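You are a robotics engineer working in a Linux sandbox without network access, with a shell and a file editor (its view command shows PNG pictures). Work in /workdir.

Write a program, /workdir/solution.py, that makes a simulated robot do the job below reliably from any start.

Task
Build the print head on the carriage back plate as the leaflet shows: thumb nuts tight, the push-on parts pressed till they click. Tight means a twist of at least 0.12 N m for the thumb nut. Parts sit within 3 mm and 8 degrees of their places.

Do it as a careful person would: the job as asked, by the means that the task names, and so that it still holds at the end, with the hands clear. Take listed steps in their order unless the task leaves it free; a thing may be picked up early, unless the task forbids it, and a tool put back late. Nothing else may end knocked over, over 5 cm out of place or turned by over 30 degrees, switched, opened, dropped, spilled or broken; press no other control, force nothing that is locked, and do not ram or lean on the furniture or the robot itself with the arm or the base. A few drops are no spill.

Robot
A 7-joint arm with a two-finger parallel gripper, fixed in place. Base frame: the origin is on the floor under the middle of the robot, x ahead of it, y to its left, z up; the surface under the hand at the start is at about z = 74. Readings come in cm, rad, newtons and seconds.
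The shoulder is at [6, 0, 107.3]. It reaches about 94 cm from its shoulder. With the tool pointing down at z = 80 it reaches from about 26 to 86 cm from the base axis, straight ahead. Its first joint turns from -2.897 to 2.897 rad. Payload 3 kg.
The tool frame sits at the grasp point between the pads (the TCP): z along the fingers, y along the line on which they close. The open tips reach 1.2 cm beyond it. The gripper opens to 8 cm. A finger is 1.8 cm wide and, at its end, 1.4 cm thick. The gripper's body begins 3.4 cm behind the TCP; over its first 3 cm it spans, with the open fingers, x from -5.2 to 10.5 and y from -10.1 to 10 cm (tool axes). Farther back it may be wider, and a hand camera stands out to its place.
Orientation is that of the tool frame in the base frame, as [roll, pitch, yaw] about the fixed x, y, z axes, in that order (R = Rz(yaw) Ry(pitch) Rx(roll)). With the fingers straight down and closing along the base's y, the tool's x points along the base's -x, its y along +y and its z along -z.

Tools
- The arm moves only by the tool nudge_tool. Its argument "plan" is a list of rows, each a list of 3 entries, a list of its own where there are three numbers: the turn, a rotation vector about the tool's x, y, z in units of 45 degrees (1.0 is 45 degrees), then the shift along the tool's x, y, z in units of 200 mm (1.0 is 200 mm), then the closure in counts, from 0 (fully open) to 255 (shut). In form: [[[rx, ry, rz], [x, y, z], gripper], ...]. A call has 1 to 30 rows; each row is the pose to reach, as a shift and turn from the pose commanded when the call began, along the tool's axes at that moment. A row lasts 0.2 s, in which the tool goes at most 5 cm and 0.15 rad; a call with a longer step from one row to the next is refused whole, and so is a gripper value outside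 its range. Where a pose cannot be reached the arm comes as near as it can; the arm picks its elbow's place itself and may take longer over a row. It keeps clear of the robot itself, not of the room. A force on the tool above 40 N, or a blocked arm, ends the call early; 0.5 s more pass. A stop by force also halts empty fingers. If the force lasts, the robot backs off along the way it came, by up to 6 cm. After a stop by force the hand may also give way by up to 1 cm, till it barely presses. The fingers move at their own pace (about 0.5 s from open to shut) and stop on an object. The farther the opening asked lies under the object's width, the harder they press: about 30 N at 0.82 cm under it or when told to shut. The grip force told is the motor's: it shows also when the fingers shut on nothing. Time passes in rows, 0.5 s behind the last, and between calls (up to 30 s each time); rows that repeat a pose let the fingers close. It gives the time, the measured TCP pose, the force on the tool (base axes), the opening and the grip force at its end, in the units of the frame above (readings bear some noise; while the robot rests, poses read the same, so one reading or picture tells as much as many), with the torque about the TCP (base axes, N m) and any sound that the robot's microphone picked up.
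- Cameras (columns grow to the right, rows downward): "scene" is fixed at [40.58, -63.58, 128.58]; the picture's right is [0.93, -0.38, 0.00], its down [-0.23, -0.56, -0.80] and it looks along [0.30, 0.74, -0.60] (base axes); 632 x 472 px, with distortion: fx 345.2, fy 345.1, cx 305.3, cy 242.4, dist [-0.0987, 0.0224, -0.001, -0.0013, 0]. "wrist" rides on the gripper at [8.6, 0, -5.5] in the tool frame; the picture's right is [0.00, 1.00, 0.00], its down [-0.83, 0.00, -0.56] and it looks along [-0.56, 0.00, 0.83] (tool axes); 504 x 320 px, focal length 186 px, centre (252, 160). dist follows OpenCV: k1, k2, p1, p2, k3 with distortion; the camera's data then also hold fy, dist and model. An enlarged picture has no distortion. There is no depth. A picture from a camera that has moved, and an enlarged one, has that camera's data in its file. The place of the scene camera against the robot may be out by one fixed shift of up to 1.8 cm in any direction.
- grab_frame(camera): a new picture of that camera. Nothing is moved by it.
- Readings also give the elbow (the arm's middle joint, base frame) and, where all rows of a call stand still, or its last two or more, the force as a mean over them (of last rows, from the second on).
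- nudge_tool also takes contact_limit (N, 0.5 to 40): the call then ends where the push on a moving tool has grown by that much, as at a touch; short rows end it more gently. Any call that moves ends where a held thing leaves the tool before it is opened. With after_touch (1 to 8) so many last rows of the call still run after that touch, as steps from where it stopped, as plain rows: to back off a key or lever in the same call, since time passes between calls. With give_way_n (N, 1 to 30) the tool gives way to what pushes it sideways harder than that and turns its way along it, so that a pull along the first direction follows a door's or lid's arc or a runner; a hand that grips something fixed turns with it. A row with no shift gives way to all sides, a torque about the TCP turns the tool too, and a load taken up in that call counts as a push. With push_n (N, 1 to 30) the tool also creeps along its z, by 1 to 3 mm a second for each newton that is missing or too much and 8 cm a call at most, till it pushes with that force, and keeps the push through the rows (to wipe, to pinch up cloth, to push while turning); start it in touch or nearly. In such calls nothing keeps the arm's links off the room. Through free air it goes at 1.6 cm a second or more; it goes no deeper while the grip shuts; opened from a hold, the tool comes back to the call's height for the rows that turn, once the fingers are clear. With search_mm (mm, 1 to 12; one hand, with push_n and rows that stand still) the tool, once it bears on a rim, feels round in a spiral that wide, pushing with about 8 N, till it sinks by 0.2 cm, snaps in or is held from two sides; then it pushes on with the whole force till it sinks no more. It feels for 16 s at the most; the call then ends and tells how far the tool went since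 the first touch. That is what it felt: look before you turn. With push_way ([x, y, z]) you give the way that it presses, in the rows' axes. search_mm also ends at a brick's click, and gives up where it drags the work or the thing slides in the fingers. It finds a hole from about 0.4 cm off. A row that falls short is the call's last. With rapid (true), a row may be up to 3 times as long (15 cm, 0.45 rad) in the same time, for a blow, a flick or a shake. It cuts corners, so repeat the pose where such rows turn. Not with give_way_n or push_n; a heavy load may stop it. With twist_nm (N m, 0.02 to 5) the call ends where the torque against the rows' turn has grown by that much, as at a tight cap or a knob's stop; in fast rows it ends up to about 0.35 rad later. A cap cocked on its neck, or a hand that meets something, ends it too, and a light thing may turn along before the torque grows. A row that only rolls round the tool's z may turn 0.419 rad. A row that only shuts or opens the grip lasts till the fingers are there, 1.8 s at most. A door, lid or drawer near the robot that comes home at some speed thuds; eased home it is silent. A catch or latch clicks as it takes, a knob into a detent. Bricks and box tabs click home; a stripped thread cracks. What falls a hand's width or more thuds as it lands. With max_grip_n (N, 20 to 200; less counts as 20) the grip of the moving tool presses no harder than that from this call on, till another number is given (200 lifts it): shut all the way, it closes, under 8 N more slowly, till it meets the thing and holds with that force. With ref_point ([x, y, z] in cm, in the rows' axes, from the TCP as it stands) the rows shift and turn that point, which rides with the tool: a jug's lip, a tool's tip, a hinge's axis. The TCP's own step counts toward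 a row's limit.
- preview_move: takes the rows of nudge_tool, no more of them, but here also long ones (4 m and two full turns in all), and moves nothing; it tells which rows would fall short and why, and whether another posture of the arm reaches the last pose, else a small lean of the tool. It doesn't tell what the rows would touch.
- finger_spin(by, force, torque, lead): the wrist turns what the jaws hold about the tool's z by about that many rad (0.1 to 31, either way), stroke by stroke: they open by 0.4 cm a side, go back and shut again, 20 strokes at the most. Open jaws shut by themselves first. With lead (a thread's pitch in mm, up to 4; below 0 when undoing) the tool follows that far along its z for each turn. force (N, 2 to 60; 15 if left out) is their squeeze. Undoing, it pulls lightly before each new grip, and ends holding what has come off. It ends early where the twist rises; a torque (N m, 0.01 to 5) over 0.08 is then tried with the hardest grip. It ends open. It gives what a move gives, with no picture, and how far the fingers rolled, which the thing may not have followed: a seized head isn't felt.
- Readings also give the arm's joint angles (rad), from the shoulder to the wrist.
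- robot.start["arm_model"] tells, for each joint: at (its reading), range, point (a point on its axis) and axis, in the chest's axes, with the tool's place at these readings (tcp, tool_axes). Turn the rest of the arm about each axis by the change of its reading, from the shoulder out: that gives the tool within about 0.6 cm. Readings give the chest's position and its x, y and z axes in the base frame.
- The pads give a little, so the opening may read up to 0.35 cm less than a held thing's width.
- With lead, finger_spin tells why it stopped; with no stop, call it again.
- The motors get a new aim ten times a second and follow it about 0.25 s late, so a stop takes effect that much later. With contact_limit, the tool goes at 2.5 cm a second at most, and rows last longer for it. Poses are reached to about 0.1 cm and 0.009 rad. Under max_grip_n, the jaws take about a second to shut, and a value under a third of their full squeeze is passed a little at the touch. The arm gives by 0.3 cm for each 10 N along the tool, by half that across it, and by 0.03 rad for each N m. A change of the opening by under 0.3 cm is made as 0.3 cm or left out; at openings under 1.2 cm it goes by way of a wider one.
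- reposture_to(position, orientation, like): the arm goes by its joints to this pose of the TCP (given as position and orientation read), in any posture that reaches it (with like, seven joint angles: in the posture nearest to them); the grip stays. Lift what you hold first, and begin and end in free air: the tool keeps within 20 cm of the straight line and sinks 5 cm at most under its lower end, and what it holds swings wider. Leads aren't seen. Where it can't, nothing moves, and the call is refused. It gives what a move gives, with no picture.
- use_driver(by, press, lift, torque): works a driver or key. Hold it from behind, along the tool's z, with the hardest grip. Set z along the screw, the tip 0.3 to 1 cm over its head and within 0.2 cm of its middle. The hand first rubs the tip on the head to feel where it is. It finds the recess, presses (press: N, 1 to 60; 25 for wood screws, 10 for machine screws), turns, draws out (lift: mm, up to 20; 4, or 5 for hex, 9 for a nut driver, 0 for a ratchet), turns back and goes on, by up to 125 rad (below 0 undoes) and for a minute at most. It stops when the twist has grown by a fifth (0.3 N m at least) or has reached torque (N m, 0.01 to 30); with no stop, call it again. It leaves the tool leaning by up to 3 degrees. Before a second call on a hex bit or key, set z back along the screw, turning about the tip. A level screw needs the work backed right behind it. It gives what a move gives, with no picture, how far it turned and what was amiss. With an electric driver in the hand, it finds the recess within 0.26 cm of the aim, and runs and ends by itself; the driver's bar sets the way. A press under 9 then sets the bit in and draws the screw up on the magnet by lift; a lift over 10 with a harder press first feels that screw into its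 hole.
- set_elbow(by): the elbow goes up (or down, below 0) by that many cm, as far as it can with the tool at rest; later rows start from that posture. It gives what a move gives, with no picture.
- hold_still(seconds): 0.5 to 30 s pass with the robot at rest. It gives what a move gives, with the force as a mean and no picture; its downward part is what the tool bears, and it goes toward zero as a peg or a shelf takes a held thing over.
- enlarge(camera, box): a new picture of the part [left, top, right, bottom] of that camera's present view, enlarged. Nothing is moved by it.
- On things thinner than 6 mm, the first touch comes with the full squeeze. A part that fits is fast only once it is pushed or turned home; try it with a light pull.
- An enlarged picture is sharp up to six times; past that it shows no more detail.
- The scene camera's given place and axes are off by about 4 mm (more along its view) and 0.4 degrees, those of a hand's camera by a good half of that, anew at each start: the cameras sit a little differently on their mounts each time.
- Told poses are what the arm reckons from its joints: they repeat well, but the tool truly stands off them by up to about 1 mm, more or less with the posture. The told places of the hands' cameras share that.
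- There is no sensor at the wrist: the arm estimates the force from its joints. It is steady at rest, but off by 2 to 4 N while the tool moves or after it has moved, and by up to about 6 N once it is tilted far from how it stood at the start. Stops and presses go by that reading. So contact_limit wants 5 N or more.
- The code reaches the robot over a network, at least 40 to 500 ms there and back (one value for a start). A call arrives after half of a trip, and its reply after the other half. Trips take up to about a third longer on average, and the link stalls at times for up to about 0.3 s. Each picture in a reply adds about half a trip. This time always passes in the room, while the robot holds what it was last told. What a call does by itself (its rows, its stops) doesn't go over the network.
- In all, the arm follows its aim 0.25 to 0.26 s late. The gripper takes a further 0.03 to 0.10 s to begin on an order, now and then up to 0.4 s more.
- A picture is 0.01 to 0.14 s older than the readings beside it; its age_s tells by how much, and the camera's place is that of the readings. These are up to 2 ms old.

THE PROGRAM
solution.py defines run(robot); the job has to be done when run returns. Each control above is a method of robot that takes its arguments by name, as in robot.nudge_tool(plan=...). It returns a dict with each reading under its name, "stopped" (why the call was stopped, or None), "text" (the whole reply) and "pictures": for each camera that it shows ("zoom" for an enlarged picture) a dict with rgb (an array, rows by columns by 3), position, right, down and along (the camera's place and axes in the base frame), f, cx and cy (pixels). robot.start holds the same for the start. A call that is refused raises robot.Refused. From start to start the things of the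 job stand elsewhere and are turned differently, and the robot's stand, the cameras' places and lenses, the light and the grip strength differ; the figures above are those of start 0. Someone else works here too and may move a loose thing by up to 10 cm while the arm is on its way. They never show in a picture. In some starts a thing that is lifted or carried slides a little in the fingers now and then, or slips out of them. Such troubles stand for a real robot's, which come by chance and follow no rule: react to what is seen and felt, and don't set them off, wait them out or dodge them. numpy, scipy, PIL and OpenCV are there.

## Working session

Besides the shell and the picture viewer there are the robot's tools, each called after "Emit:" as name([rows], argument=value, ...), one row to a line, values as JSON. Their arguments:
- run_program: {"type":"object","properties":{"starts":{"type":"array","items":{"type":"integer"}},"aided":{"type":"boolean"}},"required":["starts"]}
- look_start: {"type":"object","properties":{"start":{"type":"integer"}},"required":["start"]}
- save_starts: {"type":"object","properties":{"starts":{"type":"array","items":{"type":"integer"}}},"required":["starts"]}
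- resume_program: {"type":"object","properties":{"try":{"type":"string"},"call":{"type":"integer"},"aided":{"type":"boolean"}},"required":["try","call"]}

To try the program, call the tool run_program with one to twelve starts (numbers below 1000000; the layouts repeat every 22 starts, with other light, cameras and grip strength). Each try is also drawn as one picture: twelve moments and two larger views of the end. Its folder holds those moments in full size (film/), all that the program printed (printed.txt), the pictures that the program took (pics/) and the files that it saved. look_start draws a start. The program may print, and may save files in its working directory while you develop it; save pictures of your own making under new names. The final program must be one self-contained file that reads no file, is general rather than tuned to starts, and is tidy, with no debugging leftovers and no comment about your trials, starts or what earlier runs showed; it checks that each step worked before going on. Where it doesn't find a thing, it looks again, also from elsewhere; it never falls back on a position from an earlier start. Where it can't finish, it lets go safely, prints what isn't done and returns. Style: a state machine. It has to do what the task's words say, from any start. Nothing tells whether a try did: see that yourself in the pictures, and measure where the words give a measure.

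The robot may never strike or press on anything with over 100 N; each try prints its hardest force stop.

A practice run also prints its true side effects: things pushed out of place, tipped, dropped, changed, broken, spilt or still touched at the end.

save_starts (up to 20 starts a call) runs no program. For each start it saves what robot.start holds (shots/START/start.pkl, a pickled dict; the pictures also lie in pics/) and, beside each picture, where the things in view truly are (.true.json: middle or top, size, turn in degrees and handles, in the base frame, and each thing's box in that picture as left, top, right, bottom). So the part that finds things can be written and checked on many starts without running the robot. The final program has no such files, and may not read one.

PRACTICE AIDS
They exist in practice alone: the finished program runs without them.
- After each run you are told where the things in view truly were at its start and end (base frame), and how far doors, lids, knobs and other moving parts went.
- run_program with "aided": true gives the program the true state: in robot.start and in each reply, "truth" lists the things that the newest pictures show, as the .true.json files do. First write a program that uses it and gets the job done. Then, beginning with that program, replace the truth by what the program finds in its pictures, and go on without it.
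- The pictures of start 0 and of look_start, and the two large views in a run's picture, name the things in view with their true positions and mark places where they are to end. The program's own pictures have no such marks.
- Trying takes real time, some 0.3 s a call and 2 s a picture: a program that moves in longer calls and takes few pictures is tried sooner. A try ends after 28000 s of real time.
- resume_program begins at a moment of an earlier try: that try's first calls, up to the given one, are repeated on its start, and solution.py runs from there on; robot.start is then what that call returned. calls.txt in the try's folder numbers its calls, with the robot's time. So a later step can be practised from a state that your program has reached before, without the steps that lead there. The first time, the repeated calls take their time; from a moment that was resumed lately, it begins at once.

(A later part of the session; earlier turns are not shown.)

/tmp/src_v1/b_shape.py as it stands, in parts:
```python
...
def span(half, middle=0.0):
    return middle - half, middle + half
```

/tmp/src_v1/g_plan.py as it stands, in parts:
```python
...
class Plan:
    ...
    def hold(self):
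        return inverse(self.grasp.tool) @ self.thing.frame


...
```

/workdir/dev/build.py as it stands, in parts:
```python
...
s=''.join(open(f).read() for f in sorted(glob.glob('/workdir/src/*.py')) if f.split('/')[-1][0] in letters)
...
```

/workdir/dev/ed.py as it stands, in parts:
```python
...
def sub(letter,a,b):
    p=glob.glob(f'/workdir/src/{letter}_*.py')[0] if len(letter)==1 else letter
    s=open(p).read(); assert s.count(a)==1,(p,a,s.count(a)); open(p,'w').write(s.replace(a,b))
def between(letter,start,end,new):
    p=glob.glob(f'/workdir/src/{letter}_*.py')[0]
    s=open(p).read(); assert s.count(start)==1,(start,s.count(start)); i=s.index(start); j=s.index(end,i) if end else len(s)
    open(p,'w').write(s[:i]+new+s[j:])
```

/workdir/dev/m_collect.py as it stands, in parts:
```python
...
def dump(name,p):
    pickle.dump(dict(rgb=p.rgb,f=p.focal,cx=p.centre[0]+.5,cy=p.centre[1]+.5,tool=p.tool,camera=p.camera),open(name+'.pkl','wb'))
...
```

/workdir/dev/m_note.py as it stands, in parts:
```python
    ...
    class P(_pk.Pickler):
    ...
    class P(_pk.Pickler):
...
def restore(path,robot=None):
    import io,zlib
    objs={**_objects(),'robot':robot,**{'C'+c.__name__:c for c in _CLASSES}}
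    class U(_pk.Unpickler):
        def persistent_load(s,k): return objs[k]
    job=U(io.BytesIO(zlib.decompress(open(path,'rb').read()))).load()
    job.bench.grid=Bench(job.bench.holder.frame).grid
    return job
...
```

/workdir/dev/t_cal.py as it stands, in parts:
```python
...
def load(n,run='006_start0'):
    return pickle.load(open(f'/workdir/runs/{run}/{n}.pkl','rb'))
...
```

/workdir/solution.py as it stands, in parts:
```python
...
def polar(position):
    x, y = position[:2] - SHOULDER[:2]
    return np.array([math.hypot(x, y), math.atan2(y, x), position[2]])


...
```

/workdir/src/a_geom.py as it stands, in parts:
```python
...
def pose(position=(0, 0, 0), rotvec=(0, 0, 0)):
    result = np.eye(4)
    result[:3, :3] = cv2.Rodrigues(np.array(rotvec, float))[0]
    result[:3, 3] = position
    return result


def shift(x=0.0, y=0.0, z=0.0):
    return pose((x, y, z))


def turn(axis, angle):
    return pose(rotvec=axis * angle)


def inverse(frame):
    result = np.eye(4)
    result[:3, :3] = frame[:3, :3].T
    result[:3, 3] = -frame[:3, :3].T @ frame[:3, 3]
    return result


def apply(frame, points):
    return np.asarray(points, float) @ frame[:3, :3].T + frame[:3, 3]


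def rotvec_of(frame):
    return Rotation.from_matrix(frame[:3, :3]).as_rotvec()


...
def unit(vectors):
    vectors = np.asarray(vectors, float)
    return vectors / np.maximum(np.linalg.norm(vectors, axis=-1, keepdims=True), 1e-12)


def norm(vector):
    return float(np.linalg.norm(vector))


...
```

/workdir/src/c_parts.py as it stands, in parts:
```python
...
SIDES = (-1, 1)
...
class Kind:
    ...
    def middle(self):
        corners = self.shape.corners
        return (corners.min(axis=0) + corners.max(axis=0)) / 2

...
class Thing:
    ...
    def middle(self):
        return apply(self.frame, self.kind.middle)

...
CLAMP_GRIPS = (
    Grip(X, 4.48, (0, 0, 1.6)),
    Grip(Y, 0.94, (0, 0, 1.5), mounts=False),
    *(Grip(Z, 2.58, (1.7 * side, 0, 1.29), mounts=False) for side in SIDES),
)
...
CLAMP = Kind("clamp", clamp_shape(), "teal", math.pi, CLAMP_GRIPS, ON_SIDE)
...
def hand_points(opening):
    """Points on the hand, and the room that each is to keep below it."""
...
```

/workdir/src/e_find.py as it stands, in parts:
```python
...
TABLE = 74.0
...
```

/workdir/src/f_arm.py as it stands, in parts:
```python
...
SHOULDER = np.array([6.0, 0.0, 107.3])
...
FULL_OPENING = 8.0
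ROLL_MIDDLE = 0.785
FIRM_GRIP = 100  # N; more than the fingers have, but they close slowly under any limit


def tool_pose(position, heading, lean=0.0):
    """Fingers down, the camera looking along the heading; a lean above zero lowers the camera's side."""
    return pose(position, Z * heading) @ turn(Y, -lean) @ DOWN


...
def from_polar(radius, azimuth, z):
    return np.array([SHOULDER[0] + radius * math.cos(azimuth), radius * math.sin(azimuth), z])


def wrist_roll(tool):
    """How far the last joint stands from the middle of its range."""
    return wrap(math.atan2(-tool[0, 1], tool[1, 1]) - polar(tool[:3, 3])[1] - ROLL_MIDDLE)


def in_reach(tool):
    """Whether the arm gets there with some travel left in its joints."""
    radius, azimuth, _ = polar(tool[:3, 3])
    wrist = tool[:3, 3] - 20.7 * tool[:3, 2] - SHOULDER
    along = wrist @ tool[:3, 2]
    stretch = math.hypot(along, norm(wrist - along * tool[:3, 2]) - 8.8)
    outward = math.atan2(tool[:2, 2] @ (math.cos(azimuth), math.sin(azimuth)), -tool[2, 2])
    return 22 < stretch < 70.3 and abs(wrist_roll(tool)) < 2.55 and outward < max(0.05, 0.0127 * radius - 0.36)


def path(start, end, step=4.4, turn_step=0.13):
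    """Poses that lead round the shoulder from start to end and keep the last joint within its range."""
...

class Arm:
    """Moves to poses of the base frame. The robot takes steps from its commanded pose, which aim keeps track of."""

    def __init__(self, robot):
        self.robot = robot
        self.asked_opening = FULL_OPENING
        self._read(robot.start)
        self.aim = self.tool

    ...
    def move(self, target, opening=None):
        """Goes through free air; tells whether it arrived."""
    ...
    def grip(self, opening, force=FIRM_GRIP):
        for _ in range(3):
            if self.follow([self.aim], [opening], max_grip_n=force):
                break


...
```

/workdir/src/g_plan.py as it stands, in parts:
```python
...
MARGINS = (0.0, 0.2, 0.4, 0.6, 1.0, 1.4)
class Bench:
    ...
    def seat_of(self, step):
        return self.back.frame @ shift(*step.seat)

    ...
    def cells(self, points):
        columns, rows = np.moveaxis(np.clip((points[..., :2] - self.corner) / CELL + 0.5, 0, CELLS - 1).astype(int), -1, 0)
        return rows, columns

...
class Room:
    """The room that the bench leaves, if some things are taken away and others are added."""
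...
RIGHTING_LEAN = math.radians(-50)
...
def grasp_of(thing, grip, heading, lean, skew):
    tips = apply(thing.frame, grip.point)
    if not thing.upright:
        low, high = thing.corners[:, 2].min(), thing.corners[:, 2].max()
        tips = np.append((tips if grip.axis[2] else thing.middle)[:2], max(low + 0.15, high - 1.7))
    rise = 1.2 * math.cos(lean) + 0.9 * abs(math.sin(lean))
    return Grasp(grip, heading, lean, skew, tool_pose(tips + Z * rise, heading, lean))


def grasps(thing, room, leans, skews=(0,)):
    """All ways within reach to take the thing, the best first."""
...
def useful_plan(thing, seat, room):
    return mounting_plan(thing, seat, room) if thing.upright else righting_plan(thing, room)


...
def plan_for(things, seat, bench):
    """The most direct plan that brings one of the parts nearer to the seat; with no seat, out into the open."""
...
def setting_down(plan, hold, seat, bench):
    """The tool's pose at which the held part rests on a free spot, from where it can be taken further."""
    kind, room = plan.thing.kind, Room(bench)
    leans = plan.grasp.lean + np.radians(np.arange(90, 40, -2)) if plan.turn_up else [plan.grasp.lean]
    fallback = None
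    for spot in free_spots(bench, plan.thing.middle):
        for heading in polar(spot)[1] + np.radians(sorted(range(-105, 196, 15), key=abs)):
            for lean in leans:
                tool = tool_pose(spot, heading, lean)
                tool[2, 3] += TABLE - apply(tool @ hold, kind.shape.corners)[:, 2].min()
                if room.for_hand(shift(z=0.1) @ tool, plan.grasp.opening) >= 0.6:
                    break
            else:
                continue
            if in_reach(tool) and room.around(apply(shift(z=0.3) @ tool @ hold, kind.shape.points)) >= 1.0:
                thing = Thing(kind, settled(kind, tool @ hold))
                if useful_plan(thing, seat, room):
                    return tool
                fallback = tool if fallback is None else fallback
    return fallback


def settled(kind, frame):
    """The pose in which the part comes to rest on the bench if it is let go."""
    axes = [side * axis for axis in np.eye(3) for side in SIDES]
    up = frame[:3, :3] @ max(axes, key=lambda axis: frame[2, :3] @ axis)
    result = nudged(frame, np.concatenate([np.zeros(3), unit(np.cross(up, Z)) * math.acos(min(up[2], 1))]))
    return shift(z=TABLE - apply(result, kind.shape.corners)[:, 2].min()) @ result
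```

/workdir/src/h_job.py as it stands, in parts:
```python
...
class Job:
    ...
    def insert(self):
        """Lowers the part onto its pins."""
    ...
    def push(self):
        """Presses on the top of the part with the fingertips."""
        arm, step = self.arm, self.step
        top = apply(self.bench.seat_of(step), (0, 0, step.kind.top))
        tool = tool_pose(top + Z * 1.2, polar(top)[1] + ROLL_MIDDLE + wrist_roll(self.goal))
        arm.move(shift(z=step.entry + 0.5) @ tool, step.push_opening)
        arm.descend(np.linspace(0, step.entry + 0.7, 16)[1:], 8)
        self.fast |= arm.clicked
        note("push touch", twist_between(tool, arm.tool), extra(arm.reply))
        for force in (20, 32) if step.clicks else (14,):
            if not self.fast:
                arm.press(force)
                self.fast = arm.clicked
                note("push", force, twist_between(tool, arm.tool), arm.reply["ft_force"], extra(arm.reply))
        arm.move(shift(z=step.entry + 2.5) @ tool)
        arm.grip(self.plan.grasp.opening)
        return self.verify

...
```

View /tmp/m.png

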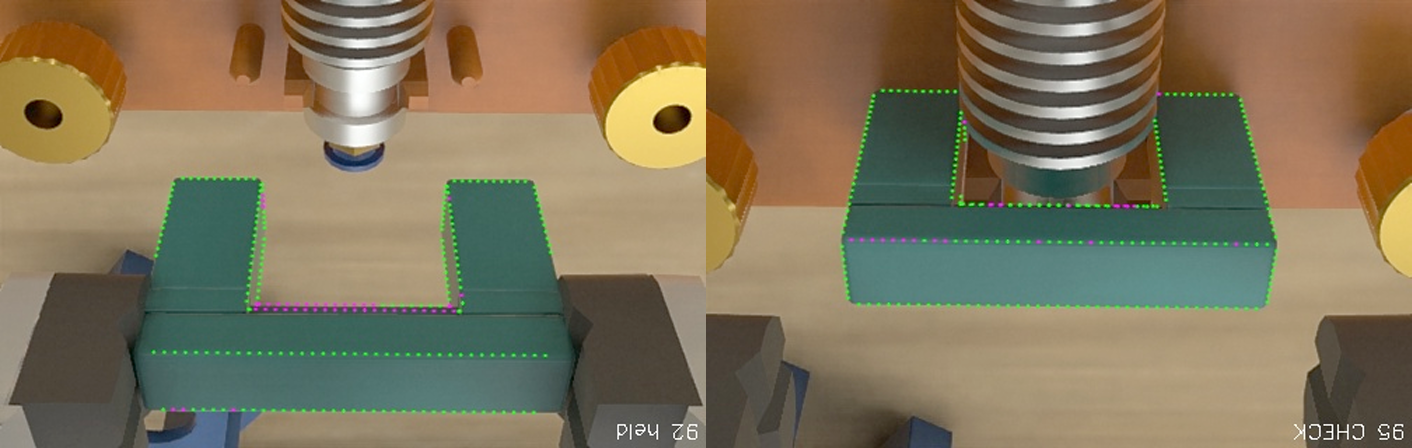

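```bash
cd /workdir && cat dev/build.py dev/ed.py && cat > dev/m_reach.py <<'EOF'
import pickle
def run(robot):
    arm=Arm(robot); rng=np.random.default_rng(int(robot.start['position'][0]*1000)%9973)
    arm.move(tool_pose(from_polar(60,0.3,TABLE+12),0.3))
    out=[]
    while len(out)<450:
        r=rng.uniform(72,92); az=0.3+rng.uniform(-0.3,0.6); hd=az+rng.uniform(-1.75,3.3); lean=rng.uniform(-0.9,0.55); z=TABLE+rng.uniform(1.5,12)
        tool=tool_pose(from_polar(r,az,z),hd,lean)
        wrist=tool[:3,3]-20.7*tool[:3,2]-SHOULDER; along=wrist@tool[:3,2]
        stretch=math.hypot(along,norm(wrist-along*tool[:3,2])-8.8)
        if not 62<stretch<72.5 or abs(wrist_roll(tool))>2.55: continue
        poses=path(arm.aim,tool,8,0.3)
        rows=[[(rotvec_of(s)/(math.pi/4)).tolist(),(s[:3,3]/20).tolist(),0] for s in (inverse(arm.aim)@p for p in poses)]
        try: rep=robot.preview_move(plan=rows)
        except robot.Refused as e: print('refused',e); continue
        out.append((tool,stretch,len(rows),rep['text'],{k:v for k,v in rep.items() if k!='text'}))
    pickle.dump((out,robot.start['arm_model']),open('reach.pkl','wb'))
    print(out[0][3:],out[1][3:])
EOF
python3 dev/build.py abcdefg dev/m_reach.py
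```

```text
import sys,glob
# build.py [letters] [dev main files] [NAME=value ...]
letters=sys.argv[1] if len(sys.argv)>1 else 'abcdefghijklmnop'
s=''.join(open(f).read() for f in sorted(glob.glob('/workdir/src/*.py')) if f.split('/')[-1][0] in letters)
for m in sys.argv[2:]: s+='\n\n'+(m if '=' in m else open(m).read())
compile(s,'solution.py','exec')
open('/workdir/solution.py','w').write(s); print(len(s.splitlines()),'lines')
import glob
def sub(letter,a,b):
    p=glob.glob(f'/workdir/src/{letter}_*.py')[0] if len(letter)==1 else letter
    s=open(p).read(); assert s.count(a)==1,(p,a,s.count(a)); open(p,'w').write(s.replace(a,b))
def between(letter,start,end,new):
    p=glob.glob(f'/workdir/src/{letter}_*.py')[0]
    s=open(p).read(); assert s.count(start)==1,(start,s.count(start)); i=s.index(start); j=s.index(end,i) if end else len(s)
    open(p,'w').write(s[:i]+new+s[j:])
1369 lines
```

Emit:
run_program(starts=[0,4])

```text
start 0: the program ran to its end; ended at 34 s after 451 calls; force stops 0; side effects: none; picture: runs/018_start0/film.png
truly, at the start (base frame, cm): wheel spacer middle [65.1, 37.4, 74.5], turned 125.0 degrees; carriage wheel middle [71.0, 15.3, 74.5], turned 64.0 degrees; wheel spacer middle [50.1, 25.6, 74.5], turned -38.0 degrees; carriage wheel middle [70.8, 36.2, 74.5], turned -80.0 degrees; carriage wheel middle [63.9, 29.5, 74.5], turned -84.0 degrees; wheel spacer middle [51.2, 7.8, 74.5], turned -139.0 degrees; carriage wheel middle [68.6, 19.9, 74.5], turned -171.0 degrees; carriage front plate middle [61.5, -7.8, 75.4], turned -106.0 degrees; hot end middle [76.7, 2.1, 75.1], turned -21.0 degrees; hot end fan middle [69.0, 4.1, 74.5], turned 12.0 degrees; thumb nut middle [61.0, 35.8, 74.6], turned -86.0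 degrees; thumb nut middle [46.1, 27.1, 74.6], turned 101.0 degrees; thumb nut middle [75.8, 12.3, 74.6], turned -102.0 degrees; thumb nut middle [74.1, 42.4, 74.6], turned 163.0 degrees; hot end clamp middle [75.4, 26.8, 74.5], turned 32.0 degrees; fan shroud middle [76.5, 17.4, 76.3], turned -87.0 degrees
truly, at the end (base frame, cm): wheel spacer middle [65.1, 37.4, 74.5], turned 125.0 degrees; carriage wheel middle [71.0, 15.3, 74.5], turned 64.0 degrees; wheel spacer middle [50.1, 25.6, 74.5], turned -38.0 degrees; carriage wheel middle [70.8, 36.2, 74.5], turned -80.0 degrees; wheel spacer middle [72.0, 11.0, 74.5], turned -152.0 degrees; carriage wheel middle [63.9, 29.5, 74.5], turned -84.0 degrees; carriage wheel middle [68.6, 19.9, 74.5], turned -171.0 degrees; carriage front plate middle [61.5, -7.8, 75.4], turned -106.0 degrees; hot end middle [76.7, 2.1, 75.1], turned -21.0 degrees; hot end fan middle [69.0, 4.1, 74.5], turned 12.0 degrees; thumb nut middle [61.0, 35.8, 74.6], turned -86.0 degrees; thumb nut middle [46.1, 27.1, 74.6], turned 101.0 degrees; thumb nut middle [75.8, 12.3, 74.6], turned -102.0 degrees; thumb nut middle [74.1, 42.4, 74.6], turned 163.0 degrees; hot end clamp middle [75.4, 26.8, 74.5], turned 32.0 degrees; fan shroud middle [76.5, 17.4, 76.3], turned -87.0 degrees
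('every row is in reach', {'stopped': None, 'every row is in reach': '', 'pictures': {}}) ('every row is in reach', {'stopped': None, 'every row is in reach': '', 'pictures': {}})

start 4: the program ran to its end; ended at 99 s after 451 calls; force stops 0; side effects: none; picture: runs/018_start4/film.png
truly, at the start (base frame, cm): wheel spacer middle [65.3, -2.4, 74.5], turned -86.0 degrees; carriage wheel middle [41.3, 25.6, 74.5], turned 25.0 degrees; wheel spacer middle [44.7, 20.6, 74.5], turned -70.0 degrees; carriage wheel middle [69.0, 21.8, 74.5], turned -124.0 degrees; wheel spacer middle [61.5, -18.1, 74.5], turned -160.0 degrees; carriage wheel middle [51.4, 17.3, 74.5], turned -11.0 degrees; wheel spacer middle [48.8, 22.2, 74.5], turned -132.0 degrees; carriage wheel middle [81.8, 35.3, 74.5], turned 24.0 degrees; carriage front plate middle [37.4, -3.4, 75.4], turned -73.0 degrees; hot end middle [70.5, -4.2, 75.1], turned 159.0 degrees; hot end fan middle [57.2, 24.4, 74.5], turned 113.0 degrees; thumb nut middle [38.6, 19.3, 74.6], turned -30.0 degrees; thumb nut middle [63.4, 25.8, 74.6], turned 135.0 degrees; thumb nut middle [74.1, 5.1, 74.6], turned 112.0 degrees; thumb nut middle [54.4, 29.8, 74.6], turned 80.0 degrees; hot end clamp middle [77.8, -1.5, 74.5], turned 57.0 degrees
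truly, at the end (base frame, cm): wheel spacer middle [65.3, -2.4, 74.5], turned -86.0 degrees; carriage wheel middle [41.3, 25.6, 74.5], turned 25.0 degrees; carriage wheel middle [69.0, 21.8, 74.5], turned -124.0 degrees; carriage wheel middle [51.4, 17.3, 74.5], turned -11.0 degrees; carriage wheel middle [81.8, 35.3, 74.5], turned 24.0 degrees; carriage front plate middle [37.4, -3.4, 75.4], turned -73.0 degrees; hot end middle [70.5, -4.2, 75.1], turned 159.0 degrees; hot end fan middle [57.2, 24.4, 74.5], turned 113.0 degrees; thumb nut middle [38.6, 19.3, 74.6], turned -30.0 degrees; thumb nut middle [63.4, 25.8, 74.6], turned 135.0 degrees; thumb nut middle [74.1, 5.1, 74.6], turned 112.0 degrees; thumb nut middle [54.4, 29.8, 74.6], turned 80.0 degrees; hot end clamp middle [77.8, -1.5, 74.5], turned 57.0 degrees; fan shroud middle [64.9, 32.8, 76.3], turned 64.0 degrees; fan guard middle [48.1, 8.3, 74.4], turned 167.0 degrees; yellow air duct middle [52.4, -5.7, 75.1], turned 76.0 degrees
('every row is in reach', {'stopped': None, 'every row is in reach': '', 'pictures': {}}) ('every row is in reach', {'stopped': None, 'every row is in reach': '', 'pictures': {}})
```

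```bash
cd /workdir && cat > /tmp/r.py <<'EOF'
import pickle,numpy as np,math,collections,re
exec(open('/workdir/solution.py').read())
D=[]
for s in (0,4): D+=pickle.load(open(f'runs/018_start{s}/reach.pkl','rb'))[0]
print(collections.Counter(re.sub(r'[-\d.]+','#',d[3])[:150] for d in D).most_common(8))
rows=[]
for tool,st,n,text,_ in D:
    r,az,z=polar(tool[:3,3]); out=math.atan2(tool[:2,2]@(math.cos(az),math.sin(az)),-tool[2,2]); side=math.asin(tool[:2,2]@(-math.sin(az),math.cos(az)))
    rows.append((st,out,side,r,z,'every row' in text,'stretched' in text))
A=np.array(rows)
for lo,hi in((0,.1),(.1,.25),(.25,.45),(.45,.9)):
    for olo,ohi in((-1,-.1),(-.1,.2),(.2,.45),(.45,1)):
        m=(abs(A[:,2])>=lo)&(abs(A[:,2])<hi)&(A[:,1]>=olo)&(A[:,1]<ohi); bad=m&(A[:,5]==0); good=m&(A[:,5]==1)
        print(lo,olo,m.sum(),'bad',np.sort(A[bad,0])[:6].round(1),'good',np.sort(A[good,0])[-2:].round(1))
EOF
python3 /tmp/r.py
```

```text
[('every row is in reach', 823), ('would fall short: row # (row #: the arm is stretched; short by # cm and # rad; no clear posture reaches the last pose from here; it does with the tool', 21), ('would fall short: row # (row #: the arm is stretched; short by # cm and # rad; another posture of the arm reaches the last pose)', 20), ('would fall short: row # (row #: joint # at its end (# is at the shoulder); short by # cm and # rad; another posture of the arm reaches the last pose)', 15), ('would fall short: row #, # (row #: joint # at its end (# is at the shoulder); short by # cm and # rad; another posture of the arm reaches the last pos', 8), ('would fall short: row #, # (row #: the arm is stretched; short by # cm and # rad; another posture of the arm reaches the last pose)', 7), ('would fall short: row # (row #: the arm is stretched; short by # cm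 and # rad; no clear posture reaches the last pose from here)', 3), ('would fall short: row #, #, # (row #: joint # at its end (# is at the shoulder); short by # cm and # rad; another posture of the arm reaches the last ', 1)]
0 -1 31 bad [71.1] good [72.2 72.3]
0 -0.1 200 bad [64.  64.6 65.4 65.6 66.1 66.3] good [72.2 72.2]
0 0.2 53 bad [62.2 64.  64.2 65.3 65.7 66. ] good [71.8 71.9]
0 0.45 35 bad [63.1 64.5 64.7 65.6 66.2 66.6] good [71.4 71.6]
0.1 -1 37 bad [71.3 72.3 72.4] good [72.2 72.2]
0.1 -0.1 121 bad [72.2 72.4 72.5 72.5] good [71.9 72. ]
0.1 0.2 49 bad [66.3 67.6] good [71.7 71.9]
0.1 0.45 26 bad [62.2 62.7 66.4 67.3 67.4 69.9] good [71.7 71.8]
0.25 -1 27 bad [72.5] good [72.1 72.1]
0.25 -0.1 107 bad [72.3 72.4 72.4] good [72.  72.1]
0.25 0.2 60 bad [72.4 72.5] good [71.5 71.9]
0.25 0.45 22 bad [72.2] good [71.4 72. ]
0.45 -1 22 bad [72.4 72.4] good [72.1 72.3]
0.45 -0.1 69 bad [72.4 72.5] good [72.2 72.3]
0.45 0.2 21 bad [] good [71.7 72.1]
0.45 0.45 20 bad [] good [70.6 70.7]
```

```bash
cd /workdir && grep -n -B14 -A1 "row 16 (row 16" runs/017_start9/replies.txt | grep -v "chest\|ft_force\|torque\|grasp_f" | cut -c1-260; grep -A12 "^#246\|^#247" runs/017_start9/replies.txt | grep  "^#\|posit\|orient\|joint a\|elbow\|reach" | cut -c1-200; cat > /tmp/r2.py <<'EOF'
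exec(open('/tmp/r.py').read().split("print(coll")[0])
for tool,st,n,text,_ in D:
    if 'every' not in text and st<70.3 and in_reach(tool):
        r,az,z=polar(tool[:3,3]); out=math.atan2(tool[:2,2]@(math.cos(az),math.sin(az)),-tool[2,2]); side=math.asin(tool[:2,2]@(-math.sin(az),math.cos(az)))
        print(f'{st:.1f} r{r:.0f} z{z:.0f} out{out:.2f} side{side:.2f} roll{wrist_roll(tool):.2f} n{n}',re.sub('would fall short: |the arm is |posture of the arm reaches the last pose','',text)[:110])
import pickle
print(pickle.load(open('runs/018_start0/reach.pkl','rb'))[1])
EOF
python3 /tmp/r2.py | cut -c1-1500
```

```text
2336-elbow: [12.78, 26.3, 125.38]
2337-joints allow a turn about the tool's z of: [1.047, -5.585]
2340-#242 nudge_tool {'plan': 22}
2341-time_s: 378.6
2342-position: [30.71, 71.7, 82.72]
2343-orientation: [3.139, -0.244, -1.477]
2346-gripper_width: 2.91
2348-joint angles: [1.199, 1.347, 0.23, 0.483, -0.314, 1.553, -0.344]
2349-elbow: [16.1, 31.0, 106.41]
2350:out of reach, approached as far as the arm can: row 16 (row 16: the arm is stretched; short by 0.5 cm and 0.052 rad)
2351-joints allow a turn about the tool's z of: [2.443, -3.316]
#246 nudge_tool {'plan': 22}
position: [39.54, 72.76, 90.84]
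orientation: [-3.138, -0.035, -1.152]
joint angles: [1.091, 1.3, 0.239, 0.393, -0.26, 1.48, -0.805]
elbow: [19.31, 29.81, 108.0]
out of reach, approached as far as the arm can: row 10 (row 10: the arm is stretched; short by 0.7 cm and 0.105 rad)
chest position: [-0.01, 0.01, 107.3]
#247 nudge_tool {'plan': 1}
position: [39.48, 72.55, 94.84]
orientation: [-3.135, -0.03, -1.152]
joint angles: [1.126, 1.164, 0.061, 0.531, -0.084, 1.463, -0.831]
elbow: [19.41, 29.39, 112.21]
chest position: [-0.01, 0.01, 107.3]
64.0 r76 z82 out0.20 side0.02 roll2.46 n12 row 12 (row 12: joint 7 at its end (1 is at the shoulder); short by 0.1 cm and 0.384 rad; another )
67.0 r82 z85 out0.36 side0.05 roll2.49 n15 row 13, 14, 15 (row 13: joint 7 at its end (1 is at the shoulder); short by 0.4 cm and 0.803 rad; another )
64.0 r78 z80 out0.31 side-0.03 roll2.24 n12 row 12 (row 12: joint 7 at its end (1 is at the shoulder); short by 0.2 cm and 0.559 rad; another )
64.6 r75 z76 out0.16 side0.02 roll2.48 n13 row 12, 13 (row 12: joint 7 at its end (1 is at the shoulder); short by 0.3 cm and 0.611 rad; another )
65.7 r79 z76 out0.35 side-0.02 roll2.28 n13 row 13 (row 13: joint 7 at its end (1 is at the shoulder); short by 0.2 cm and 0.506 rad; another )
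65.4 r76 z84 out0.10 side-0.01 roll2.27 n12 row 12 (row 12: joint 7 at its end (1 is at the shoulder); short by 0.2 cm and 0.663 rad; another )
66.6 r84 z79 out0.65 side-0.02 roll2.32 n14 row 13, 14 (row 13: stretched; short by 2.0 cm and 4.328 rad; another )
66.0 r81 z77 out0.44 side0.04 roll2.46 n13 row 13 (row 13: stretched; short by 1.4 cm and 3.526 rad; another )
69.1 r84 z77 out0.46 side-0.02 roll2.31 n13 row 13 (row 13: stretched; short by 2.2 cm and 4.625 rad; another )
66.1 r73 z86 out-0.10 side-0.01 roll2.46 n12 row 12 (row 12: joint 7 at its end (1 is at the shoulder); short by 0.1 cm and 0.489 rad; another )
62.2 r80 z84 out0.60 side-0.13 roll2.14 n14 row 14 (row 14: joint 7 at its end (1 is at the shoulder); short by 0.2 cm and 0.454 rad; another )
66.7 r76 z85 out0.03 side0.00 roll2.39 n11 row 11 (row 11: joint 7 at its end (1 is at the shoulder); short by 0.1 cm and 0.576 rad; another )
65.6 r72 z78 out-0.08 side0.01 roll2.17 n12 row 12 (row 12: joint 7 at its end (1 is at the shoulder); short by 0.3 cm and 0.768 rad; another )
69.6 r85 z83 out0.35 side0.00 roll2.36 n13 row 13 (row 13: stretched; short by 2.0 cm and 4.59 rad; another )
67.4 r84 z83 out0.51 side-0.17 roll2.03 n13 row 13 (row 13: stretched; short by 3.0 cm and 4.73 rad; another )
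64.7 r80 z76 out0.49 side0.06 roll2.49 n13 row 13 (row 13: joint 7 at its end (1 is at the shoulder); short by 0.1 cm and 0.157 rad; another )
69.1 r84 z84 out0.32 side0.05 roll2.50 n13 row 13 (row 13: stretched; short by 1.5 cm and 4.259 rad; another )
67.7 r84 z81 out0.47 side0.04 roll2.45 n14 row 13, 14 (row 13: stretched; short by 2.1 cm and 4.067 rad; another )
66.3 r79 z86 out0.22 side-0.12 roll1.85 n12 row 12 (row 12: joint 7 at its end (1 is at the shoulder); short by 0.7 cm and 1.047 rad; another )
64.2 r78 z85 out0.24 side-0.02 roll2.28 n13 row 12, 13 (row 12: joint 7 at its end (1 is at the shoulder); short by 0.4 cm and 0.803 rad; another )
69.3 r83 z86 out0.25 side-0.06 roll2.12 n12 row 12 (row 12: stretched; short by 2.1 cm and 4.363 rad; another )
67.6 r79 z85 out0.13 side-0.01 roll2.31 n12 row 12 (row 12: joint 7 at its end (1 is at the shoulder); short by 0.2 cm and 0.663 rad; another )
68.8 r86 z84 out0.51 side-0.09 roll2.17 n13 row 13 (row 13: stretched; short by 2.5 cm and 4.887 rad; another )
66.3 r75 z78 out0.00 side-0.00 roll1.95 n11 row 11 (row 11: joint 7 at its end (1 is at the shoulder); short by 0.7 cm and 0.977 rad; another )
66.2 r83 z84 out0.51 side-0.01 roll2.34 n13 row 13 (row 13: stretched; short by 1.9 cm and 4.154 rad; another )
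69.9 r88 z84 out0.64 side0.07 roll2.47 n14 row 13 (row 13: stretched; short by 2.2 cm and 4.817 rad; another )
65.3 r77 z77 out0.22 side-0.03 roll2.22 n13 row 12, 13 (row 12: joint 7 at its end (1 is at the shoulder); short by 0.5 cm and 0.855 rad; another )
67.3 r84 z79 out0.64 side-0.18 roll2.06 n14 row 14 (row 14: stretched; short by 2.8 cm and 4.747 rad; another )
63.1 r81 z84 out0.62 side0.03 roll2.40 n14 row 13, 14 (row 13: joint 7 at its end (1 is at the shoulder); short by 0.2 cm and 0.454 rad; another )
69.9 r89 z85 out0.75 side-0.02 roll2.33 n14 row 14 (row 14: stretched; short by 2.1 cm and 5.079 rad; another )
68.7 r81 z79 out0.24 side-0.09 roll2.00 n13 row 13 (row 13: stretched; short by 2.8 cm and 3.962 rad; another )
69.5 r83 z78 out0.31 side0.03 roll2.44 n13 row 12, 13 (row 12: stretched; short by 1.9 cm and 3.805 rad; another )
62.2 r77 z85 out0.36 side-0.01 roll2.32 n14 row 13, 14 (row 13: joint 7 at its end (1 is at the shoulder); short by 0.4 cm and 0.663 rad; another )
69.4 r82 z78 out0.22 side-0.02 roll2.27 n13 row 12, 13 (row 12: joint 7 at its end (1 is at the shoulder); short by 0.5 cm and 0.925 rad; another )
67.6 r81 z84 out0.25 side-0.10 roll1.96 n12 row 12 (row 12: joint 7 at its end (1 is at the shoulder); short by 0.6 cm and 0.977 rad; another )
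67.2 r84 z79 out0.60 side0.06 roll2.46 n13 row 13 (row 13: stretched; short by 1.8 cm and 4.311 rad; another )
{'at': [0.01309, -0.24068, -0.25325, 2.28097, -0.06789, 1.09519, -0.20333], 'range': [[-2.86234, 2.86234], [-1.72788, 1.72788], [-2.86234, 2.86234], [0.10472, 3.03687], [-2.86234, 2.86234], [-0.57596, 3.12414], [-3.64774, 2.07694]], 'point': [[6.0, 0.0, 0.0], [6.0, 0.0, 0.0], [-1.53, -0.1, 30.69], [6.25, -2.06, 32.59], [43.27, -10.22, 22.31], [43.27, -10.22, 22.31], [51.89, -11.99, 11.61]], 'axis': [[0.0, 0.0, 1.0], [-0.0131, 0.9999, 0.0], [-0.2383, -0.0031, 0.9712], [0.2306, 0.9712, 0.0597], [0.8707, -0.1786, -0.4582], [0.2006, 0.9797, -0.0007], [-0.0006, -0.0005, -1.0]], 'slides': [False, False, False, False, False, False, False], 'tcp': [51.88, -12.0, 1.61], 'tool_axes': [[-1.0, -0.0013, 0.0006], [-0.0013, 1.0, -0.0005], [-0.0006, -0.0005, -1.0]]}
```

```bash
cd /workdir && cat > /tmp/e.py <<'EOF'
import sys; sys.path.insert(0,'dev')
from ed import *
between('f','def in_reach(tool):','class Arm:','''def stretch(tool):
    """How far the upper arm and the forearm have to span."""
    wrist = tool[:3, 3] - 20.7 * tool[:3, 2] - SHOULDER
    along = wrist @ tool[:3, 2]
    return math.hypot(along, norm(wrist - along * tool[:3, 2]) - 8.8)


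def in_reach(tool):
    """Whether the arm gets there with some travel left in its joints."""
    radius, azimuth, _ = polar(tool[:3, 3])
    outward = math.atan2(tool[:2, 2] @ (math.cos(azimuth), math.sin(azimuth)), -tool[2, 2])
    return 22 < stretch(tool) < LONGEST_STRETCH and abs(wrist_roll(tool)) < 2.55 and outward < max(0.05, 0.0127 * radius - 0.36)


def path(start, end, step=4.0, turn_step=0.13):
    """Poses that lead round the shoulder from start to end, within the arm's reach and the last joint's range."""
    first, last = polar(start[:3, 3]), polar(end[:3, 3])
    swing = wrist_roll(end) + last[1] - wrist_roll(start) - first[1]
    rest = rotvec_of(turn(Z, -swing) @ end @ inverse(start))
    length = norm((last - first) * (1, max(first[0], last[0]), 1))
    count = max(1, math.ceil(length / step), math.ceil((abs(swing) + norm(rest)) / turn_step))
    longest = max(LONGEST_STRETCH, stretch(start), stretch(end))
    poses = []
    for done in np.arange(1, count + 1) / count:
        tool = turn(Z, done * swing) @ pose(rotvec=done * rest) @ start
        radius, azimuth, z = first + done * (last - first)
        tool[:3, 3] = from_polar(radius, azimuth, z)
        tool[:3, 3] = from_polar(radius - max(stretch(tool) - longest, 0), azimuth, z)
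        poses.append(tool)
    return poses


''')
sub('f','ROLL_MIDDLE = 0.785\n','ROLL_MIDDLE = 0.785\nLONGEST_STRETCH = 70.3\n')
sub('g','''        tips = np.append((tips if grip.axis[2] else thing.middle)[:2], max(low + 0.15, high - 1.7))
''','''        middle = thing.kind.middle.copy()
        if lean == RIGHTING_LEAN:
            middle[2] = max(middle[2], thing.kind.top - 0.5)
        tips = np.append((tips if grip.axis[2] else apply(thing.frame, middle))[:2], max(low + 0.15, high - 1.7))
''')
sub('h','(20, 32) if step.clicks','(20, 30) if step.clicks')
EOF
python3 /tmp/e.py; python3 dev/build.py abcdefgh dev/m_note.py SKIP_NUTS=True; cat dev/t_rel.py; cat > /tmp/t.py <<'EOF'
exec(open('/workdir/dev/t_rel.py').read())
j=restore('/workdir/runs/017_start0/state287.z')
step=[s for s in j.steps if s.thing is None][0]
plan=plan_for([t for t in j.bench.loose if t.kind is CLAMP],j.bench.seat_of(step),j.bench)
print(plan.turn_up,plan.grasp.lean,plan.grasp.room,plan.hold.round(2))
tool=setting_down(plan,plan.hold,j.bench.seat_of(step),j.bench); print(tool.round(2),(tool@plan.hold).round(2))
EOF
python3 /tmp/t.py
```

```text
1990 lines
import sys,re,pickle,glob
sys.path.insert(0,'/workdir/dev'); from tools import *
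src=open('/workdir/solution.py').read().replace("_LOG=open('log.txt','w')","_LOG=None"); exec(src)
np.set_printoptions(precision=2,suppress=True,linewidth=200)
def pic(run,n):
    d=_load(f'/workdir/runs/{run}/n{n:03d}.pkl'); p=Picture(d,d['tool'],inverse(d['tool'])@d['camera'])
    o=_objects(); p.blockers=[(o[k] if k else finger_shape(d['opening']),f) for k,f in d['blockers']]
    return p,d
def replies(run):
    out=[]
    for blk in open(f'/workdir/runs/{run}/replies.txt').read().split('#')[1:]:
        g=lambda k:eval(re.search(r'^'+k+r': (.*)',blk,re.M).group(1))
        out.append(dict(head=blk.split('\n')[0],t=g('time_s'),p=np.array(g('position')),o=g('orientation'),f=np.array(g('ft_force')),w=g('gripper_width'),text=blk))
    return out
if __name__=='__main__':
  for run in sys.argv[1:]:
    R=replies(run); held=None
    for line in open(f'/workdir/runs/{run}/log.txt'):
        w=line.split()
        if w[1]=='held': held=int(w[-1][1:])
        if w[1]=='CHECK' and w[2] in('spacer','wheel'):
            ph,dh=pic(run,held); pc,dc=pic(run,int(w[-1][1:]))
            hold=inverse(ph.tool)@dh['things'][0][1]
            kind={k.name:k for k in KINDS}[w[2]]
            i=max(i for i,r in enumerate(R) if r['t']<=float(w[0])+.5)
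            dtool=R[i-1]['p']-R[i]['p']; rel=shift(*dtool)@pc.tool
            f=fit_pose([pc],kind.shape,dc['things'][0][1],(1,1,1,.01,.01,.01),(3,2,2))
            start=dc['things'][0][1].copy(); start[2,3]=(rel@hold)[2,3]
            g=fit_pose([pc],kind.shape,start,(1,1,.001,.01,.01,.01),(5,3,2,2))
            print(run,w[2],'hold',hold[:3,3],'free',(inverse(rel)@f.frame)[:3,3]-hold[:3,3],'zfix',(inverse(rel)@g.frame)[:3,3]-hold[:3,3],'head %.2f'%math.atan2(-rel[0,1],rel[1,1]),R[i-1]['f'],R[i-2]['f'],R[i-1]['p']-R[i-2]['p'])
False 0.0 1.4 [[-1.    0.    0.    1.7 ]
 [-0.    0.   -1.    1.29]
 [-0.   -1.   -0.    0.88]
 [ 0.    0.    0.    1.  ]]
[[-0.78 -0.62  0.   44.45]
 [-0.62  0.78  0.   30.53]
 [-0.    0.   -1.   75.35]
 [ 0.    0.    0.    1.  ]] [[ 0.78 -0.    0.62 42.32]
 [ 0.62  0.   -0.78 30.49]
 [ 0.    1.    0.   74.47]
 [ 0.    0.    0.    1.  ]]
```

```bash
cd /workdir && cat > /tmp/t.py <<'EOF'
exec(open('/workdir/dev/t_rel.py').read())
j=restore('/workdir/runs/017_start0/state287.z')
t=[t for t in j.bench.loose if t.kind is CLAMP][0]; room=Room(j.bench,[t])
print(t.frame)
for g in grasps(t,room,[RIGHTING_LEAN]): print(g.grip.width,g.heading,g.room,g.tool[:3,3])
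g=grasp_of(t,CLAMP_GRIPS[0],0.37,RIGHTING_LEAN,0); print(g.tool,in_reach(g.tool),in_reach(shift(z=4)@g.tool),stretch(g.tool))
pts,below=hand_points(5.4); P=apply(g.tool,pts)
for m,l in zip(MARGINS,room.layers):
    d=l[j.bench.cells(P)]+below-P[:,2]; print(m,d.max(),pts[d.argmax()],P[d.argmax()])
EOF
python3 /tmp/t.py
```

```text
[[-0.36 -0.    0.93 53.86]
 [ 0.93 -0.    0.36 32.41]
 [ 0.    1.    0.   74.47]
 [ 0.    0.    0.    1.  ]]
2.58 1.9382505554713632 1.4 [54.45 34.46 75.61]
2.58 1.9382505554713632 1.4 [55.67 31.28 75.61]
[[-0.6  -0.36 -0.71 55.8 ]
 [-0.23  0.93 -0.28 33.15]
 [ 0.77  0.   -0.64 75.61]
 [ 0.    0.    0.    1.  ]] False True 70.61842688319518
0.0 -0.1198982698016664 [-5.2 -3.5 -4.5] [63.39 32.34 74.52]
0.2 -0.1198982698016664 [-5.2 -3.5 -4.5] [63.39 32.34 74.52]
0.4 -0.1198982698016664 [-5.2 -3.5 -4.5] [63.39 32.34 74.52]
0.6 -0.1198982698016664 [-5.2 -3.5 -4.5] [63.39 32.34 74.52]
1.0 -0.1198982698016664 [-5.2 -3.5 -4.5] [63.39 32.34 74.52]
1.4 0.84614925931497 [ -0.29 -10.1   -3.4 ] [62.05 24.74 77.57]
```

```bash
cd /workdir && cat > /tmp/e.py <<'EOF'
import sys; sys.path.insert(0,'dev')
from ed import *
sub('g','''                thing = Thing(kind, settled(kind, tool @ hold))
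                if useful_plan(thing, seat, room):
''','''                rest = settled(kind, tool @ hold)
                outward = unit(spot - SHOULDER) * (1, 1, 0)
                if all(useful_plan(Thing(kind, shift(*side * 2 * outward) @ rest), seat, room) for side in SIDES):
''')
EOF
python3 /tmp/e.py; python3 dev/build.py abcdefgh dev/m_note.py SKIP_NUTS=True "RESUME=('017_start3',279)"; cat > /tmp/t.py <<'EOF'
exec(open('/workdir/dev/t_rel.py').read())
j=restore('/workdir/runs/017_start3/state267.z')
step=[s for s in j.steps if s.thing is None][0]
plan=plan_for([t for t in j.bench.loose if t.kind is CLAMP],j.bench.seat_of(step),j.bench)
print(plan.turn_up,plan.grasp.lean,plan.grasp.room,plan.hold.round(2))
tool=setting_down(plan,plan.hold,j.bench.seat_of(step),j.bench); print(tool.round(2),(tool@plan.hold).round(2))
EOF
python3 /tmp/t.py
```

```text
1993 lines
True -0.8726646259971648 1.4 [[ 0.    0.77 -0.64  0.46]
 [ 1.   -0.   -0.    0.  ]
 [-0.   -0.64 -0.77  2.33]
 [ 0.    0.    0.    1.  ]]
[[-0.86  0.13  0.5  23.74]
 [ 0.11  0.99 -0.07 42.82]
 [-0.5   0.   -0.87 76.33]
 [ 0.    0.    0.    1.  ]] [[ 0.13 -0.98  0.17 24.49]
 [ 0.99  0.13 -0.02 42.72]
 [ 0.    0.17  0.98 74.08]
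 [ 0.    0.    0.    1.  ]]
```

Emit:
resume_program(try="017_start3", call=279)

```text
start 3: the program ran to its end; ended at 583 s after 162 calls; force stops 0; side effects: none; picture: runs/019_start3/film.png
truly, at the start (base frame, cm): carriage wheel middle [25.0, 39.3, 74.5], turned -51.0 degrees; carriage wheel middle [27.3, 56.0, 74.5], turned 80.0 degrees; carriage wheel middle [21.2, 43.5, 74.5], turned -123.0 degrees; carriage wheel middle [30.8, 59.3, 74.5], turned 135.0 degrees; carriage front plate middle [50.2, 27.5, 75.4], turned -60.0 degrees; hot end middle [36.4, 30.5, 75.1], turned -27.0 degrees; hot end fan middle [34.9, 39.4, 74.5], turned -46.0 degrees; thumb nut middle [51.2, 41.5, 74.6], turned -21.0 degrees; thumb nut middle [30.3, 45.8, 74.6], turned 47.0 degrees; thumb nut middle [22.1, 51.6, 74.6], turned -119.0 degrees; hot end clamp middle [39.8, 72.4, 74.5], turned -92.0 degrees; fan shroud middle [56.5, 58.4, 76.3], turned 101.0 degrees; fan guard middle [32.2, 81.6, 74.4], turned 24.0 degrees; yellow air duct middle [72.2, 44.5, 75.1], turned -1.0 degrees; green air duct middle [58.8, 41.8, 75.1], turned 147.0 degrees
truly, at the end (base frame, cm): carriage front plate middle [41.7, 51.0, 78.4], turned -45.0 degrees; hot end middle [42.2, 51.4, 79.2], turned -46.0 degrees; hot end fan middle [34.9, 39.4, 74.5], turned -46.0 degrees; thumb nut middle [47.5, 50.1, 79.3], turned -123.0 degrees; thumb nut middle [36.0, 53.1, 79.3], turned -17.0 degrees; thumb nut middle [41.0, 56.7, 79.3], turned 128.0 degrees; thumb nut middle [43.9, 45.2, 79.3], turned -40.0 degrees; hot end clamp middle [44.1, 53.3, 79.4], turned 135.0 degrees; fan shroud middle [56.5, 58.4, 76.3], turned 101.0 degrees; fan guard middle [32.2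, 81.6, 74.4], turned 24.0 degrees; yellow air duct middle [37.8, 50.2, 79.2], turned -46.0 degrees; green air duct middle [40.9, 47.1, 79.2], turned -45.0 degrees; folding card middle [20.4, 116.6, 87.3], turned -45.0 degrees; carriage back plate middle [42.1, 51.3, 76.7], turned -45.0 degrees; small teal t-shirt middle [-9.8, 91.9, 76.8], its own corners (two of the hem, then the upper outer ends) [[-15.6, 88.7, 74.2], [-7.4, 84.5, 74.2], [-3.3, 84.8, 74.1], [-18.8, 94.6, 74.1]], the middle of its top edge [-1.3, 97.4, 74.2], 20% lying open; print head leaflet middle [63.9, 73.1, 87.3], turned -45.0 degrees
gave up: no green duct was found  
done 16 real 709 cpu 11
```

```bash
cd /workdir && grep -v "scan\|close look\|^--" runs/019_start3/log.txt | cut -c1-190 | head -70; grep -i "click" runs/019_start3/replies.txt
```

```text
373 approach clamp [22.49 53.22 75.29] seat 0.50 0.00 0 1.40
379 gripped 4.45 29.80 [.02 -.03 .02 -.002 .001 -.002]
382 held 0.86 [-.01 .02 -.05 -.001 -.022 .002] [.01 .01 .01] #1
382 base front plate 0.86 [223.00] [-.07 .03 -.00 -.000 .000 .002] #2
383 over [.03 .06 .03 -.002 -.002 .001]
386 lower 0.34 of 1.20 [.04 .02 .34 .004 -.000 .001] [-1.00 .60 2.60]  row 15: touch
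388 press 14 0.33 [.08 .05 .33 .008 -.006 .001] [-1.50 -.90 13.90]  
389 press 20 0.33 [.09 .07 .33 .010 -.007 .001] [-1.90 -1.80 18.70]  
391 press 26 0.32 [.12 .10 .32 .010 -.007 .001] [-2.90 -3.00 24.70]  
394 base front plate 0.81 [27.00] [.15 .11 -.00 -.000 .000 .000] #3
394 CHECK clamp 0.94 [247.00] [-.01 .04 .18 .012 -.008 .011] #4
399 push touch [.07 .09 .22 .000 -.003 .001]  row 15: touch
401 ! heard: snap
401 push 20 [.10 .09 .09 .004 -.006 .001] [-4.70 -3.00 19.20] {'heard': 'snap'} 
402 push 30 [.19 .19 .08 .005 -.008 .001] [-5.60 -4.60 30.10]  
404 base front plate 0.98 [50.00] [-.02 .04 -.01 -.000 .000 -.001] #5
404 CHECK clamp 0.90 [229.00] [-.01 -.02 .05 .008 -.006 .002] #6
409 push touch [-.04 .00 .09 .001 -.003 .001]  
410 push 20 [.03 .08 .10 -.002 .003 .001] [-4.10 -2.60 21.30]  
412 push 30 [.12 .18 .10 -.001 -.001 .001] [-4.80 -4.30 30.10]  
414 base front plate 0.96 [57.00] [.01 -.05 -.01 -.000 .000 .002] #7
414 CHECK clamp 0.89 [230.00] [-.03 -.04 .09 .008 -.006 .005] #8
419 push touch [.06 .07 .08 .003 -.004 .001]  
420 push 20 [.10 .13 .08 .005 -.008 .001] [-3.60 -2.70 19.60]  
422 push 30 [.21 .22 .09 .007 -.009 .001] [-3.70 -5.40 30.40]  
424 base front plate 0.93 [56.00] [-.02 .00 -.01 -.000 .000 .001] #9
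424 CHECK clamp 0.84 [239.00] [-.05 -.08 .14 .011 -.011 .013] #10
424 approach yellow duct [72.22 44.41 75.10] shift -0.02 0.14 0 0.60
431 gripped 2.16 30.00 [-.01 -.03 -.04 -.000 .002 -.002]
435 held 1.00 [-.02 .02 -.07 .001 -.001 -.001] [.01 .01 .00] #12
437 set down [53.74 32.82 76.07] True 1.90 -0.03 [-.90 .60 1.80] [.00 .00 1.00]
439 approach yellow duct [54.23 33.16 75.10] seat 3.75 0.00 0 1.40
449 gripped 2.16 30.30 [.03 -.00 .01 -.004 .001 -.005]
453 held 0.90 [.01 .02 -.05 -.002 .005 -.001] [.02 .01 .00] #14
453 base front plate 0.73 [130.00] [-.10 -.04 -.00 -.000 .000 -.007] #15
454 over [.04 -.04 .06 .004 .003 .002]
458 lower 0.17 of 0.97 [-.06 .06 .17 .002 .004 .002] [-.90 1.90 1.90]  row 15: touch
460 press 14 0.14 [-.06 .08 .14 .003 .002 .002] [-3.10 -2.30 14.20]  
461 ! heard: snap
461 press 20 0.04 [-.07 .06 .04 .002 .001 .002] [-4.50 -4.60 18.80] {'heard': 'snap'} 
463 press 26 0.04 [-.08 .07 .04 .002 -.000 .002] [-5.70 -6.70 26.50]  
466 base front plate 0.39 [38.00] [.18 -.07 .00 -.000 -.000 -.000] #16
466 CHECK yellow duct 0.80 [220.00] [-.07 .10 .05 -.003 -.002 .037] #17
471 push touch [.01 -.01 .05 .005 .003 -.000]  row 15: touch
473 push 20 [.01 -.00 .03 .005 -.000 -.000] [-4.10 -4.20 19.20]  
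474 push 30 [.01 .01 .02 .006 -.002 -.000] [-6.30 -7.90 30.20]  
476 base front plate 0.46 [56.00] [-.01 .02 -.00 .000 -.000 -.001] #18
476 CHECK yellow duct 0.71 [221.00] [-.08 .04 .08 -.010 -.007 .042] #19
481 push touch [.05 .10 .06 .001 .003 .001]  
482 push 20 [.05 .12 .05 .000 .003 .001] [-4.10 -4.40 20.00]  
484 push 30 [.05 .13 .04 .001 .002 -.000] [-5.90 -7.80 29.20]  
486 base front plate 0.51 [53.00] [.01 -.01 -.00 .000 -.000 -.000] #20
486 CHECK yellow duct 0.67 [220.00] [-.07 .04 .05 -.007 -.005 .042] #21
491 push touch [.01 .09 .07 .001 -.004 .001]  
492 push 20 [.02 .11 .06 .001 -.004 .001] [-3.50 -3.60 19.60]  
494 push 30 [.02 .12 .05 .001 -.007 .001] [-5.00 -6.80 28.60]  
496 base front plate 0.44 [55.00] [-.00 .04 -.00 .000 -.000 -.001] #22
496 CHECK yellow duct 0.68 [221.00] [.03 -.02 .29 -.014 .009 .035] #23
496 approach green duct [58.84 41.75 75.10] seat -3.71 0.00 0 1.40
502 gripped 2.16 29.90 [.02 -.01 -.00 -.002 -.001 -.004]
509 held 0.98 [.08 .02 -.02 .001 .002 -.001] [.02 .01 .00] #25
509 base front plate 0.66 [124.00] [.26 .17 .00 .000 -.000 -.001] #26
511 over [-.00 .00 .03 .000 -.001 -.001]
513 lower 0.98 of 0.97 [.04 .02 .98 .000 -.001 .001] [-.40 1.60 2.30]  row 9: touch
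514 nudge 0.98 [.06 .03 .98 .003 -.003 .001] [-2.50 -.60 12.00]  
515 held 0.89 [-.02 -.00 .01 .001 -.003 -.000] [.02 .01 .00] #27
515 base front plate 0.44 [124.00] [.10 .21 .00 -.000 .000 .001] #28
516 over [.00 -.02 -.32 .005 -.003 .001]
518 lower 0.98 of 0.97 [.03 .02 .98 .003 -.001 .001] [-.90 .60 2.40]  row 6: touch
519 nudge 0.98 [.05 .05 .98 .007 -.005 -.001] [-1.20 -1.70 11.70]  
```

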